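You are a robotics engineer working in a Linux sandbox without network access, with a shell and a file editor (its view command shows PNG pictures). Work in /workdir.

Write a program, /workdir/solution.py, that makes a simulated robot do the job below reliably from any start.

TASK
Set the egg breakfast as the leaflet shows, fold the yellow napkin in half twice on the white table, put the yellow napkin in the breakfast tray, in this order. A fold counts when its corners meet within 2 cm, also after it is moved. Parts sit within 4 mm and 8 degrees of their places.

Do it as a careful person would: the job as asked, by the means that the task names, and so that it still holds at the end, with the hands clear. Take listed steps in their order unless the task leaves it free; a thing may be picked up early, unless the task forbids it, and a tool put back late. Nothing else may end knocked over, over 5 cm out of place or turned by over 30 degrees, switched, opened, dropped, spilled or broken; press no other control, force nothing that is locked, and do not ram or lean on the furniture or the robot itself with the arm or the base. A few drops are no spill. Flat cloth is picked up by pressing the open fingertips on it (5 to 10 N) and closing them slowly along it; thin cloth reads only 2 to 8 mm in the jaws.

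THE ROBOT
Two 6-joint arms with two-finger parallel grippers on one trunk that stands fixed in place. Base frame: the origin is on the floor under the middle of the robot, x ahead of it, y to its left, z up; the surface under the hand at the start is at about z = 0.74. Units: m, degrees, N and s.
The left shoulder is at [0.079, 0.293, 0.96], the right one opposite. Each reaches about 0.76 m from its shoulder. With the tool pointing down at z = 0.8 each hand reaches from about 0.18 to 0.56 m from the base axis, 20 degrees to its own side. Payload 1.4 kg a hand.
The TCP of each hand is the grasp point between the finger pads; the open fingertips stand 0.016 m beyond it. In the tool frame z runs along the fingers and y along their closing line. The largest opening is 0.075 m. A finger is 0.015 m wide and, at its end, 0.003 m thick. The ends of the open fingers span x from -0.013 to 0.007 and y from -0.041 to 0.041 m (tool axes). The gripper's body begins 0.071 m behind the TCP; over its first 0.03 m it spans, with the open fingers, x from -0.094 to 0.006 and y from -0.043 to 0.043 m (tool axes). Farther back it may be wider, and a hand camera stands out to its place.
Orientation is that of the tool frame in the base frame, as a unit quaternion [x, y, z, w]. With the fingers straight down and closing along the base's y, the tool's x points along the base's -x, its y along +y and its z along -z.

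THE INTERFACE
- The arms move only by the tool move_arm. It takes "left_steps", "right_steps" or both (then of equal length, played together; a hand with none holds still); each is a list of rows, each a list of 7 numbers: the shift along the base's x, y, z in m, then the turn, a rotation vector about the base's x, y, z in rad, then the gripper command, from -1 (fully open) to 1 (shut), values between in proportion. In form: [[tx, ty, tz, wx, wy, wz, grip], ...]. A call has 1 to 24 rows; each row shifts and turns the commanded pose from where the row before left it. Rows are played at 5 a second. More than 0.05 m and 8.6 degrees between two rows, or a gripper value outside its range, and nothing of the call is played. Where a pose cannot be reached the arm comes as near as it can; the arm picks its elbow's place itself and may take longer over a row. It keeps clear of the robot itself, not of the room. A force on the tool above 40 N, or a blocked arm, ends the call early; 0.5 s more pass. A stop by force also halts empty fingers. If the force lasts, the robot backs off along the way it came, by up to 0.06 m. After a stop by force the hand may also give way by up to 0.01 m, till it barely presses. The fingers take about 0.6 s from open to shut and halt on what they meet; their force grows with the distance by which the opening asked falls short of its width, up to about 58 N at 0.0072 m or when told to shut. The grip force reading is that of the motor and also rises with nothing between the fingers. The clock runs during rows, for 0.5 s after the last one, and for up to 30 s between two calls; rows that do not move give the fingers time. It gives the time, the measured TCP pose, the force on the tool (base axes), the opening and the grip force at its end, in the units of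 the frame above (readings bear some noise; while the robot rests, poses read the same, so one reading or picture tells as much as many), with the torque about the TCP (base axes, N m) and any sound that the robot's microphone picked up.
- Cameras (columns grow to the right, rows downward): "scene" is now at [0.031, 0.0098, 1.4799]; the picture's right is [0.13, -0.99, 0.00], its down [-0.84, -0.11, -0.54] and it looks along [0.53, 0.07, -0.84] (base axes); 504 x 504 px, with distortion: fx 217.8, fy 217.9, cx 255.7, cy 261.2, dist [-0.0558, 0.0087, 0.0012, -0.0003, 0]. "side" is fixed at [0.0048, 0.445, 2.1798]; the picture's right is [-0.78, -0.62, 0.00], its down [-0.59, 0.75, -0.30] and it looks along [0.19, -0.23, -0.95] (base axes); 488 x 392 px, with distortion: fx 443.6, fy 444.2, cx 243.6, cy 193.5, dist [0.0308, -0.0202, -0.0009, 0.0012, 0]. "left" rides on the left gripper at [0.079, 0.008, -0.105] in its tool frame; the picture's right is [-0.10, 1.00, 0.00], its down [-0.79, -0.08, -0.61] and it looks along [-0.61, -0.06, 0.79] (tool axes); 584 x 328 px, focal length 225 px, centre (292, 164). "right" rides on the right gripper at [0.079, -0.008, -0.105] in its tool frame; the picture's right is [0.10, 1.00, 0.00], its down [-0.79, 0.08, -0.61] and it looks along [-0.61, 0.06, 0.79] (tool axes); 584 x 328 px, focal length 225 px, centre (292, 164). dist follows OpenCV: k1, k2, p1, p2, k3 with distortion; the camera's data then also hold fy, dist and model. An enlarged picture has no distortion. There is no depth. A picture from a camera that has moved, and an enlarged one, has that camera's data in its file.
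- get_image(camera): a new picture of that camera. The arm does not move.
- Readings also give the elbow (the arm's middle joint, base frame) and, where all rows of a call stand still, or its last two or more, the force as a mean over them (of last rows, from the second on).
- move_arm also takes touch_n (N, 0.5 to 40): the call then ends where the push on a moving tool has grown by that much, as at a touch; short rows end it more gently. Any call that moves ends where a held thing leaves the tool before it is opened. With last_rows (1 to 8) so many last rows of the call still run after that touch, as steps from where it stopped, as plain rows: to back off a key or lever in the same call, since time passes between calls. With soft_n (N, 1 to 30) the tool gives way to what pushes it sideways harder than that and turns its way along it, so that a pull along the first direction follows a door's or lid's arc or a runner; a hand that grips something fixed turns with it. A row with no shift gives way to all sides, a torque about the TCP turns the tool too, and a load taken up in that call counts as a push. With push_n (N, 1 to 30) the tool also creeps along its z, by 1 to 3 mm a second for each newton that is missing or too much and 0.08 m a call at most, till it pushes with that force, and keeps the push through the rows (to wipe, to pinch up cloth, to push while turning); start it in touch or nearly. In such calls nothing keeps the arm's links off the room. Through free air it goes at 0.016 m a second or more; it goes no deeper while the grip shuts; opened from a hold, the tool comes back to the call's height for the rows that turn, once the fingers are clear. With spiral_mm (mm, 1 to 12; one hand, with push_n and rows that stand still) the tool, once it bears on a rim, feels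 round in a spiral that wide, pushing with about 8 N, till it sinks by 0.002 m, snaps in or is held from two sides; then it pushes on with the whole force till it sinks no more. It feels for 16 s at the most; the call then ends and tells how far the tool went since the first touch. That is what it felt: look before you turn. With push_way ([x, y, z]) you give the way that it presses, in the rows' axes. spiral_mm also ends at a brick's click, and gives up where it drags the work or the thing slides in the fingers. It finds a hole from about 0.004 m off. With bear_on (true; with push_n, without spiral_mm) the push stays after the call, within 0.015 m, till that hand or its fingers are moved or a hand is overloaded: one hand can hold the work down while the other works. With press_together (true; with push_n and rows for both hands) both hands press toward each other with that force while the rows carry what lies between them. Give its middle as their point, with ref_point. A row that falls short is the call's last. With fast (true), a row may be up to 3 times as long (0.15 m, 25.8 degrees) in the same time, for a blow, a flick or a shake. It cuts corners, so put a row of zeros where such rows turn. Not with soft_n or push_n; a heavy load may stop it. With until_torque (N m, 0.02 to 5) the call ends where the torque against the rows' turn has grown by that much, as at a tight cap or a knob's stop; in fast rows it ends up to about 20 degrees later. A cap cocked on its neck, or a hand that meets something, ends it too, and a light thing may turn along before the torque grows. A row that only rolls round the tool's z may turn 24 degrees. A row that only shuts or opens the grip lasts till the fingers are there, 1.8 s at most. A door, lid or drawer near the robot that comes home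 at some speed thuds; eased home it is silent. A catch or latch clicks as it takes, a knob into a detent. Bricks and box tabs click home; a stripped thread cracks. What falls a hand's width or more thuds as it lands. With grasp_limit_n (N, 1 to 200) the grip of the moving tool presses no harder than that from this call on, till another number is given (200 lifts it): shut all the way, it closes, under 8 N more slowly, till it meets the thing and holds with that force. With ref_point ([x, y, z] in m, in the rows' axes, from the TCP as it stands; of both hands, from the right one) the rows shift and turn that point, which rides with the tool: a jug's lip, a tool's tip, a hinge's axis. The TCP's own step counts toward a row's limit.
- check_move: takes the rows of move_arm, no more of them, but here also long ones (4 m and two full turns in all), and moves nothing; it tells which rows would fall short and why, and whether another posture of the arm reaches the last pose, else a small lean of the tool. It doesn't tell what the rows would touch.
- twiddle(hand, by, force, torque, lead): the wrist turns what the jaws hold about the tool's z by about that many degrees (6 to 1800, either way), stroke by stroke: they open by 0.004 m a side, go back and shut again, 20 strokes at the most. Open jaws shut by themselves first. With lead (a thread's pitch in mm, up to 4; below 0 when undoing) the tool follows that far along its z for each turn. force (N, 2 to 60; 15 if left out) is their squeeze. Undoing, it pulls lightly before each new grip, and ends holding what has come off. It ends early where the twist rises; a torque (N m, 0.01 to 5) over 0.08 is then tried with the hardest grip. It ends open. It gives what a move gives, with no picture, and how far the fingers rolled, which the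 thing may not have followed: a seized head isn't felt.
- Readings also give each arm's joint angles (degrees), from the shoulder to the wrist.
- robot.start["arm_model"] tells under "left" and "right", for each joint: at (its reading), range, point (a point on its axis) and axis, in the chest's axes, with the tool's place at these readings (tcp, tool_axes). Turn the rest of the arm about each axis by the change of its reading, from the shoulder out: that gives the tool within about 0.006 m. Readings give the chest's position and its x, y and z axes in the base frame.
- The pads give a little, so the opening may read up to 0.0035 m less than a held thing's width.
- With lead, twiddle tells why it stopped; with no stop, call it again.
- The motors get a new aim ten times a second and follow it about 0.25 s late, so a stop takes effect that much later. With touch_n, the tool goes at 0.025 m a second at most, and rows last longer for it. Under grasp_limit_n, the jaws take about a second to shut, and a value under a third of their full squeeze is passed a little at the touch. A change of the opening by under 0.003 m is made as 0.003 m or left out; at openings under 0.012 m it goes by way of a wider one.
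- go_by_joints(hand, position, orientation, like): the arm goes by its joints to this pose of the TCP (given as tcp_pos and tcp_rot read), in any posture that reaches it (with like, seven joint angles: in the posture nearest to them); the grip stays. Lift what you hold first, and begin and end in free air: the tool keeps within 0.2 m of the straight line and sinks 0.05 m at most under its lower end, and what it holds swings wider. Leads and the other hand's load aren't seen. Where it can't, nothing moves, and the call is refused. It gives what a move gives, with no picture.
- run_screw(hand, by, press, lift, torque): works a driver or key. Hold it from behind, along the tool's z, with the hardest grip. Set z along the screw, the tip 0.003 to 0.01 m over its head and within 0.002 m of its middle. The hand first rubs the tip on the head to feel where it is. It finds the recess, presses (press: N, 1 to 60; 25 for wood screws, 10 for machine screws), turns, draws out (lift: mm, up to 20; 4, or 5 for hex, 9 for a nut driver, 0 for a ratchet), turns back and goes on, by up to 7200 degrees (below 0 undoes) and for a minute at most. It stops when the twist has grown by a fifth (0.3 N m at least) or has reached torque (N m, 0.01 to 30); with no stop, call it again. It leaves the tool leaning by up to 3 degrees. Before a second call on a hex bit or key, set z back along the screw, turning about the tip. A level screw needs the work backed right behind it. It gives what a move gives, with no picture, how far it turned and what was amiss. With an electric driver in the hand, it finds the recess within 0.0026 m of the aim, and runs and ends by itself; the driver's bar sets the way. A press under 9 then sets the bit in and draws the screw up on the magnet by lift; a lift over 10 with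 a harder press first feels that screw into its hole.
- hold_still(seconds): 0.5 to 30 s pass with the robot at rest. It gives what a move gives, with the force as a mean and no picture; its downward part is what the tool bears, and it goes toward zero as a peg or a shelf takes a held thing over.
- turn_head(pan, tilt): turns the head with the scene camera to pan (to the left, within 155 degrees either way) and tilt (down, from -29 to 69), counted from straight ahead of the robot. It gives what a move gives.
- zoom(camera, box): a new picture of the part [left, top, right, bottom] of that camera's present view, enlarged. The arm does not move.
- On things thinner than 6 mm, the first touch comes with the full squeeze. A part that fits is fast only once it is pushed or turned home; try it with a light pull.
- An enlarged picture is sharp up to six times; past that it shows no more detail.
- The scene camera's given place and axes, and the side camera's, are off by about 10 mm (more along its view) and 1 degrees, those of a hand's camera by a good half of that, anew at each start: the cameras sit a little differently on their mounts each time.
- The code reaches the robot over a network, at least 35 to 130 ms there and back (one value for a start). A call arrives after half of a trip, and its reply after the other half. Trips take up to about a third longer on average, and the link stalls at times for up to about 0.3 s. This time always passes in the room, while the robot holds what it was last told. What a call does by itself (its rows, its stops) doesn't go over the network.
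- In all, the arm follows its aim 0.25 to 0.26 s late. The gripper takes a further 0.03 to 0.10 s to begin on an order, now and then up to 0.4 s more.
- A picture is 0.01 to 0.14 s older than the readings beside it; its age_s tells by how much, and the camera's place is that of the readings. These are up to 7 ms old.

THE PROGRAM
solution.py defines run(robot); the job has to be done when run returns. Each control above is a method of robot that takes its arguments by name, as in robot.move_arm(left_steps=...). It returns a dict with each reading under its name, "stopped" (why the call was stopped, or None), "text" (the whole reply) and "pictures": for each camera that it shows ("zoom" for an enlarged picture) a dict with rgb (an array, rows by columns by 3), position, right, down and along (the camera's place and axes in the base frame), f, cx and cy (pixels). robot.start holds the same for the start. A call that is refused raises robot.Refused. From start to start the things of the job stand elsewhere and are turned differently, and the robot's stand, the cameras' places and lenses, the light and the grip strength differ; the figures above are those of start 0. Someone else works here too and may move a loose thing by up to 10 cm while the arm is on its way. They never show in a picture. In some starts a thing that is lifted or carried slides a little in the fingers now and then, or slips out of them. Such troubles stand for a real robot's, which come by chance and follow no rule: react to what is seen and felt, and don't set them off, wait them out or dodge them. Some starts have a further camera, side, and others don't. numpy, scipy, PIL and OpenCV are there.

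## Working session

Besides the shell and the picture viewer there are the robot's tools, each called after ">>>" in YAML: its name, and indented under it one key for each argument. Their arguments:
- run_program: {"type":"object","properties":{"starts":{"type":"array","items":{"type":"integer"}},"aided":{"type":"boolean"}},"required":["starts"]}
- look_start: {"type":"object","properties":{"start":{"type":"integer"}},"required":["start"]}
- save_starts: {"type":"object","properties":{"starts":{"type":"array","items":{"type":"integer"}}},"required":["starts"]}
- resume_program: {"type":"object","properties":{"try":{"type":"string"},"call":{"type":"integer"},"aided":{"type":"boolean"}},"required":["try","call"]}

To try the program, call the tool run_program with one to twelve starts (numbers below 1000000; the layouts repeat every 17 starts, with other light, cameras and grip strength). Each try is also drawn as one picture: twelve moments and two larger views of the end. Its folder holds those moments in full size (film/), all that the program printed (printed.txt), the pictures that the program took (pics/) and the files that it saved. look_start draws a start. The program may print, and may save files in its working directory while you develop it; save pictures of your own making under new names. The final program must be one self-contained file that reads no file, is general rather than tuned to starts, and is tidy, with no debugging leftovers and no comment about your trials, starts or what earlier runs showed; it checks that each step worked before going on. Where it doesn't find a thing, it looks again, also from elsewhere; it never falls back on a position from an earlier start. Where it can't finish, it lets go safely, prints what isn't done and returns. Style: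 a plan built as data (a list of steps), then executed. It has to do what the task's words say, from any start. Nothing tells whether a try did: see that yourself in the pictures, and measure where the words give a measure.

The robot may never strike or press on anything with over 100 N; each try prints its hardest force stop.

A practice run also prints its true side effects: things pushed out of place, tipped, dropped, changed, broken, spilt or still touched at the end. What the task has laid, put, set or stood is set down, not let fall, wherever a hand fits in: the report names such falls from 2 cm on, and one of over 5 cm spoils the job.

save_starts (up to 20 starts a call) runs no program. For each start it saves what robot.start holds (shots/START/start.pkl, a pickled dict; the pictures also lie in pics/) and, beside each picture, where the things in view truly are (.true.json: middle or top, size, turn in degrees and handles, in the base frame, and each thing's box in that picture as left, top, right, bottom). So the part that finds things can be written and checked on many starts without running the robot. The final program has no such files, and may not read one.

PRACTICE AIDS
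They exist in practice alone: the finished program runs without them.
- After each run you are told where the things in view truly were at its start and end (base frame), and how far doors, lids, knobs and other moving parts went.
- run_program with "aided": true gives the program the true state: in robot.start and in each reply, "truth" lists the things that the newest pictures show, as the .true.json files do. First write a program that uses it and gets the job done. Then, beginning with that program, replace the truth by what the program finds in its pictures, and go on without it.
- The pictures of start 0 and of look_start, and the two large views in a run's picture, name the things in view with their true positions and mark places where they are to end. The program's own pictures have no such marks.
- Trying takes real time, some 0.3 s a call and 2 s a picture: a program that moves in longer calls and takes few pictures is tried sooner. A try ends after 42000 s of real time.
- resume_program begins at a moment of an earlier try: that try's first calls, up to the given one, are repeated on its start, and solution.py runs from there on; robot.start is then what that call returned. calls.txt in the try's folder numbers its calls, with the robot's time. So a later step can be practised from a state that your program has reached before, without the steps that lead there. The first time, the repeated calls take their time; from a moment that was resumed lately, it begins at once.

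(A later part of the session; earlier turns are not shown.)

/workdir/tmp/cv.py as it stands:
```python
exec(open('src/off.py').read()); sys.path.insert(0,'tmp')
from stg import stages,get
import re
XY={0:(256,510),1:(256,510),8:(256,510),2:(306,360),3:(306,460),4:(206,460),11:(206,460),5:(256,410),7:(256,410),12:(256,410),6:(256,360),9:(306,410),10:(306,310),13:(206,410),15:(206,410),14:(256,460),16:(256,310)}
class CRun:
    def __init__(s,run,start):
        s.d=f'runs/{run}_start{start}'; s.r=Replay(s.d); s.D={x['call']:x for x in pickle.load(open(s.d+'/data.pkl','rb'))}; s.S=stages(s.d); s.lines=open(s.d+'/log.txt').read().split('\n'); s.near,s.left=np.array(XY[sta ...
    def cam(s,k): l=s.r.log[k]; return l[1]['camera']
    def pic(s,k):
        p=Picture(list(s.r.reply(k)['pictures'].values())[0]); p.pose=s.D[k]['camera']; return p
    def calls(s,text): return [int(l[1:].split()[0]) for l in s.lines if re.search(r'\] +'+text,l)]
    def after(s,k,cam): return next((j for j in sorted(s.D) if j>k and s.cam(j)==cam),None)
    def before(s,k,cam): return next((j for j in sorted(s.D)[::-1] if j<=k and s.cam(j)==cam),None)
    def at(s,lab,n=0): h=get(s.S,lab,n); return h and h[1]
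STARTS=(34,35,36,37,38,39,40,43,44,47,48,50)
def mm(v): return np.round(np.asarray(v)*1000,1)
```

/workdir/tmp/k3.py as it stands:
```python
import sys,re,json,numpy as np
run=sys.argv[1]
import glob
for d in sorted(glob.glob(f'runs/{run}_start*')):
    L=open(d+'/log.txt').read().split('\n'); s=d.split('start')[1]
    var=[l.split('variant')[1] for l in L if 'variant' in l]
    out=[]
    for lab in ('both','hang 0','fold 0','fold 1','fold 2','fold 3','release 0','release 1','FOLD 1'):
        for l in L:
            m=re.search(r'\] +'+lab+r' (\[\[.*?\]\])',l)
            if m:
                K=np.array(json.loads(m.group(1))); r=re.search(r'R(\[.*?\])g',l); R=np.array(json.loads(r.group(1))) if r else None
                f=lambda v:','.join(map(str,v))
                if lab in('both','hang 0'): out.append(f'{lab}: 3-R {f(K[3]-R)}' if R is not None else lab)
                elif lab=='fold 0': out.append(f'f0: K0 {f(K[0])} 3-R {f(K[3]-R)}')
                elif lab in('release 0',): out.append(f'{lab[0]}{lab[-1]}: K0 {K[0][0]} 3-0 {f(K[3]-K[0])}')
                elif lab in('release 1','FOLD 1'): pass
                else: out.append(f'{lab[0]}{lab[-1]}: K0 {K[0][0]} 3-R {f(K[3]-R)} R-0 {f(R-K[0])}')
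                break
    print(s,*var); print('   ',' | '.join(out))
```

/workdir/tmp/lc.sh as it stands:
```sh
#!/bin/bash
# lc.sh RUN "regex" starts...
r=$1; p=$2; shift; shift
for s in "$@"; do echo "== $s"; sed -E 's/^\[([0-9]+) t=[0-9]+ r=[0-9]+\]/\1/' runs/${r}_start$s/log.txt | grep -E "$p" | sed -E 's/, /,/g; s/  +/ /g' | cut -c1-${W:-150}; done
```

```bash
cd /workdir; W=190 tmp/lc.sh 031 "edges|survey|stroke|jutting|grip|TROUBLE|corner|raise|straddle|both|insets" 184 | head -32; python3 tmp/k3.py 031; W=100 tmp/lc.sh 031 "sight right|insets" 171 172 173 174 175 176 178 179 180 183 186 | tr '\n' ' ' | sed 's/==/\n/g; s/sight right//g'; sed -i "s/(('029',(136.*169))):/(('031',(171,172,173,174,175,176,178,179,180,183,184,186)),):/" tmp/v10.py; python3 tmp/v10.py "hang 0"; cp tmp/m.png tmp/m1.png; python3 tmp/ov.py 031 100 1.3 6 "171,173,172,180:hang 0,fold 1+R,fold 2+R,fold 3+R,release 1,FOLD 1:3" && echo ok
```

```text
== 184
21 survey [349,355] 0 [[-2,8],[0,6],[5,8],[4,8]] seen [[650,73,0],[651,426,0],[290,423,0],[290,74,0]] 
22 survey [349,355] 0 [[-2,8],[0,6],[5,7],[4,8]] seen [[650,73,0],[651,426,0],[290,423,0],[290,74,0]] 
26 edges 3 20 
28 survey [349,356] 0 [[0,9],[0,7],[5,8],[4,9]] seen [[650,73,0],[651,426,0],[290,423,0],[290,74,0]] 
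35 stroke [537,296] [41,57] did [30,56] 
38 survey [356,355] 1 [[-2,8],[1,7],[4,8],[3,9]] seen [[678,119,0],[672,477,0],[313,470,0],[318,114,0]] 
43 stroke [562,266] [18,-1] did [4,1] 
46 survey [355,357] 1 [[-1,9],[2,7],[4,9],[3,9]] seen [[681,121,0],[673,479,0],[313,469,0],[321,114,0]] 
52 stroke [539,266] [17,-3] did [8,-1] 
55 survey [355,357] 1 [[0,10],[1,7],[4,8],[4,9]] seen [[684,120,0],[675,480,0],[315,468,0],[324,113,0]] 
60 stroke [381,426] [0,36] did [1,37] 
63 TROUBLE jutting the napkin's hem is not to be seen
63 TROUBLE present the napkin's hem is not to be seen
65 survey [342,358] -2 [[0,9],[-1,4],[-3,-9],[3,8]] seen [[660,131,0],[682,488,-3],[323,501,-26],[301,153,0]] 
70 stroke [527,219] [25,-10] did [16,-6] 
73 survey [350,357] -1 [[-1,9],[0,4],[1,0],[4,9]] seen [[673,134,0],[683,491,-4],[323,499,-12],[313,143,0]] 
79 stroke [383,446] [0,15] did [1,16] 
82 TROUBLE jutting the napkin's hem is not to be seen
82 TROUBLE present the napkin's hem is not to be seen
84 survey [333,357] -1 [[0,9],[0,0],[1,-13],[4,9]] seen [[663,139,0],[685,494,-10],[327,502,-35],[304,161,0]] 
90 stroke [501,204] [17,-13] did [11,-9] 
93 survey [337,355] 0 [[0,9],[-1,1],[3,-10],[4,9]] seen [[672,139,0],[684,495,-9],[325,496,-29],[312,151,0]] 
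99 stroke [508,198] [13,-12] did [7,-7] 
102 survey [342,357] 0 [[0,9],[-1,3],[-1,-7],[5,9]] seen [[674,138,0],[684,494,-7],[325,496,-24],[314,147,0]] 
107 stroke [383,436] [0,24] did [0,26] 
110 jutting 317 over 36 moved [-8,7] true [[659,-342,0],[689,6,-20],[331,6,-55],[300,-311,0]]
117 stroke [376,471] [0,-12] did [1,-13] 
120 jutting 318 over 31 moved [0,9] true [[659,-343,0],[688,7,-20],[331,3,-54],[300,-311,0]]
125 grip True hold [-21,23,-8] 
126 gripped [[659,146,0],[683,489,-28],[328,471,-3],[300,176,0]] L[338,496,8]g1.6
128 corner moved [-8,-1] err [4,8]
171  depth 11
    both: 3-R -2,-37,-19 | hang 0: 3-R -11,-32,-2 | f0: K0 423,120,1 3-R -6,-36,-4 | f1: K0 417 3-R -4,-41,-1 R-0 41,43,74 | f2: K0 417 3-R -1,-39,5 R-0 29,39,47 | f3: K0 417 3-R 2,-37,7 R-0 24,43,18 | r0: K0 414 3-0 13,3,9
172  depth 14
    both: 3-R -8,-30,-19 | hang 0: 3-R -19,-26,-3 | f0: K0 391,0,0 3-R -18,-27,-6 | f1: K0 407 3-R -16,-32,-2 R-0 15,24,72 | f2: K0 407 3-R -15,-32,-2 R-0 20,30,44 | f3: K0 407 3-R -13,-33,2 R-0 16,33,18 | r0: K0 408 3-0 -16,5,2
173  depth 14
    both: 3-R 0,-32,-17 | hang 0: 3-R -11,-29,-8 | f0: K0 403,80,0 3-R -7,-32,-6 | f1: K0 401 3-R -4,-35,-2 R-0 46,30,76 | f2: K0 401 3-R -2,-35,0 R-0 31,33,48 | f3: K0 401 3-R 2,-33,4 R-0 26,35,19 | r0: K0 400 3-0 15,0,3
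174  depth 11
    both: 3-R -22,-34,-15 | hang 0: 3-R -26,-27,0 | f0: K0 408,80,0 3-R -24,-29,-1 | f1: K0 407 3-R -23,-31,1 R-0 47,26,72 | f2: K0 407 3-R -22,-31,6 R-0 31,28,44 | f3: K0 404 3-R -16,-32,12 R-0 27,30,17 | r0: K0 403 3-0 -7,6,0
175  depth 14
    both: 3-R -13,-35,-20 | hang 0: 3-R -17,-36,-7 | f0: K0 372,29,0 3-R -13,-36,-6 | f1: K0 376 3-R -7,-38,8 R-0 42,34,72 | f2: K0 376 3-R -7,-39,8 R-0 28,35,44 | f3: K0 378 3-R -5,-38,10 R-0 22,36,18 | r0: K0 377 3-0 0,3,10
176  depth 11
    both: 3-R -14,-32,-26 | hang 0: 3-R -16,-38,-4 | f0: K0 383,-20,0 3-R -14,-38,-2 | f1: K0 390 3-R -12,-40,0 R-0 38,40,76 | f2: K0 390 3-R -14,-40,0 R-0 30,38,49 | f3: K0 391 3-R -8,-40,7 R-0 24,39,18 | r0: K0 391 3-0 2,1,1
178  depth 14
    both: 3-R -14,-34,-21 | hang 0: 3-R -13,-35,-3 | f0: K0 415,116,0 3-R -15,-38,-3 | f1: K0 413 3-R -15,-38,2 R-0 43,39,72 | f2: K0 414 3-R -16,-37,3 R-0 23,32,44 | f3: K0 418 3-R -14,-37,5 R-0 16,35,18 | r0: K0 418 3-0 -8,1,2
179  depth 14
    both: 3-R -9,-39,-18 | hang 0: 3-R -26,-30,-5 | f0: K0 370,32,0 3-R -22,-30,-5 | f1: K0 370 3-R -22,-33,-1 R-0 45,29,71 | f2: K0 370 3-R -19,-35,3 R-0 32,32,46 | f3: K0 371 3-R -11,-34,13 R-0 26,33,17 | r0: K0 373 3-0 -5,5,5
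180  depth 11
    both: 3-R -2,-35,-19 | hang 0: 3-R -13,-41,1 | f0: K0 385,-80,0 3-R -9,-39,2 | f1: K0 389 3-R -9,-40,2 R-0 42,38,72 | f2: K0 389 3-R -8,-40,4 R-0 24,38,47 | f3: K0 391 3-R -2,-41,10 R-0 16,39,19 | r0: K0 388 3-0 -12,9,4
183  depth 14
    both: 3-R -14,-36,-17 | hang 0: 3-R -24,-32,-1 | f0: K0 400,20,0 3-R -22,-30,-2 | f1: K0 399 3-R -23,-30,0 R-0 48,34,73 | f2: K0 398 3-R -23,-31,3 R-0 32,32,47 | f3: K0 397 3-R -15,-32,13 R-0 25,31,18 | r0: K0 396 3-0 0,4,1
184  depth 11
    both: 3-R -20,-24,4 | hang 0: 3-R -33,-10,-2 | f0: K0 454,78,0 3-R -29,-9,1 | f1: K0 494 3-R -29,-10,7 R-0 0,54,75 | f2: K0 494 3-R -25,-14,11 R-0 -13,50,48 | f3: K0 494 3-R -23,-14,13 R-0 -18,50,20 | r0: K0 492 3-0 -59,39,0
186  depth 14
    both: 3-R -18,-39,-21 | hang 0: 3-R -29,-34,-6 | f0: K0 382,-72,0 3-R -28,-28,-10 | f1: K0 380 3-R -26,-31,-6 R-0 49,36,73 | f2: K0 380 3-R -26,-30,-1 R-0 26,39,45 | f3: K0 381 3-R -21,-35,4 R-0 23,38,18 | r0: K0 381 3-0 -4,5,0

 171 70 insets [23,32] tail 30 skew -3 79  moved [3,1] err [2,7] 85  moved [0,1] err [2,8] 
 172 95 insets [18,29] tail 30 skew -4 104  moved [20,10] err [-9,4] 110  moved [0,0] err [-9,4] 
 173 82 insets [12,27] tail 31 skew -1 91  moved [0,7] err [2,8] 97  moved [1,1] err [3,9] 
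 174 82 insets [21,25] tail 30 skew -6 91  moved [-2,5] err [2,3] 97  moved [1,0] err [3,3] 
 175 93 insets [18,33] tail 29 skew -1 102  moved [2,5] err [0,4] 108  moved [1,1] err [1,5] 
 176 79 insets [20,38] tail 34 skew -2 88  moved [7,3] err [0,2] 94  moved [1,0] err [1,3] 
 178 74 insets [22,30] tail 33 skew -4 83  moved [-3,-5] err [-2,2] 89  moved [2,-1] err [0,3] 
 179 61 insets [19,29] tail 33 skew -5 70  moved [2,5] err [3,4] 76  moved [0,0] err [2,5] 
 180 64 insets [18,31] tail 31 skew -4 73  moved [-3,1] err [-5,3] 79  moved [0,0] err [-6,3] 
 183 77 insets [18,31] tail 31 skew -9 86  moved [-4,-2] err [-2,1] 92  moved [0,1] err [-1,3] 
 186 82 insets [14,33] tail 33 skew 0 91  moved [-8,4] err [-3,5] 97  moved [1,1] err [-3,7] ok
```

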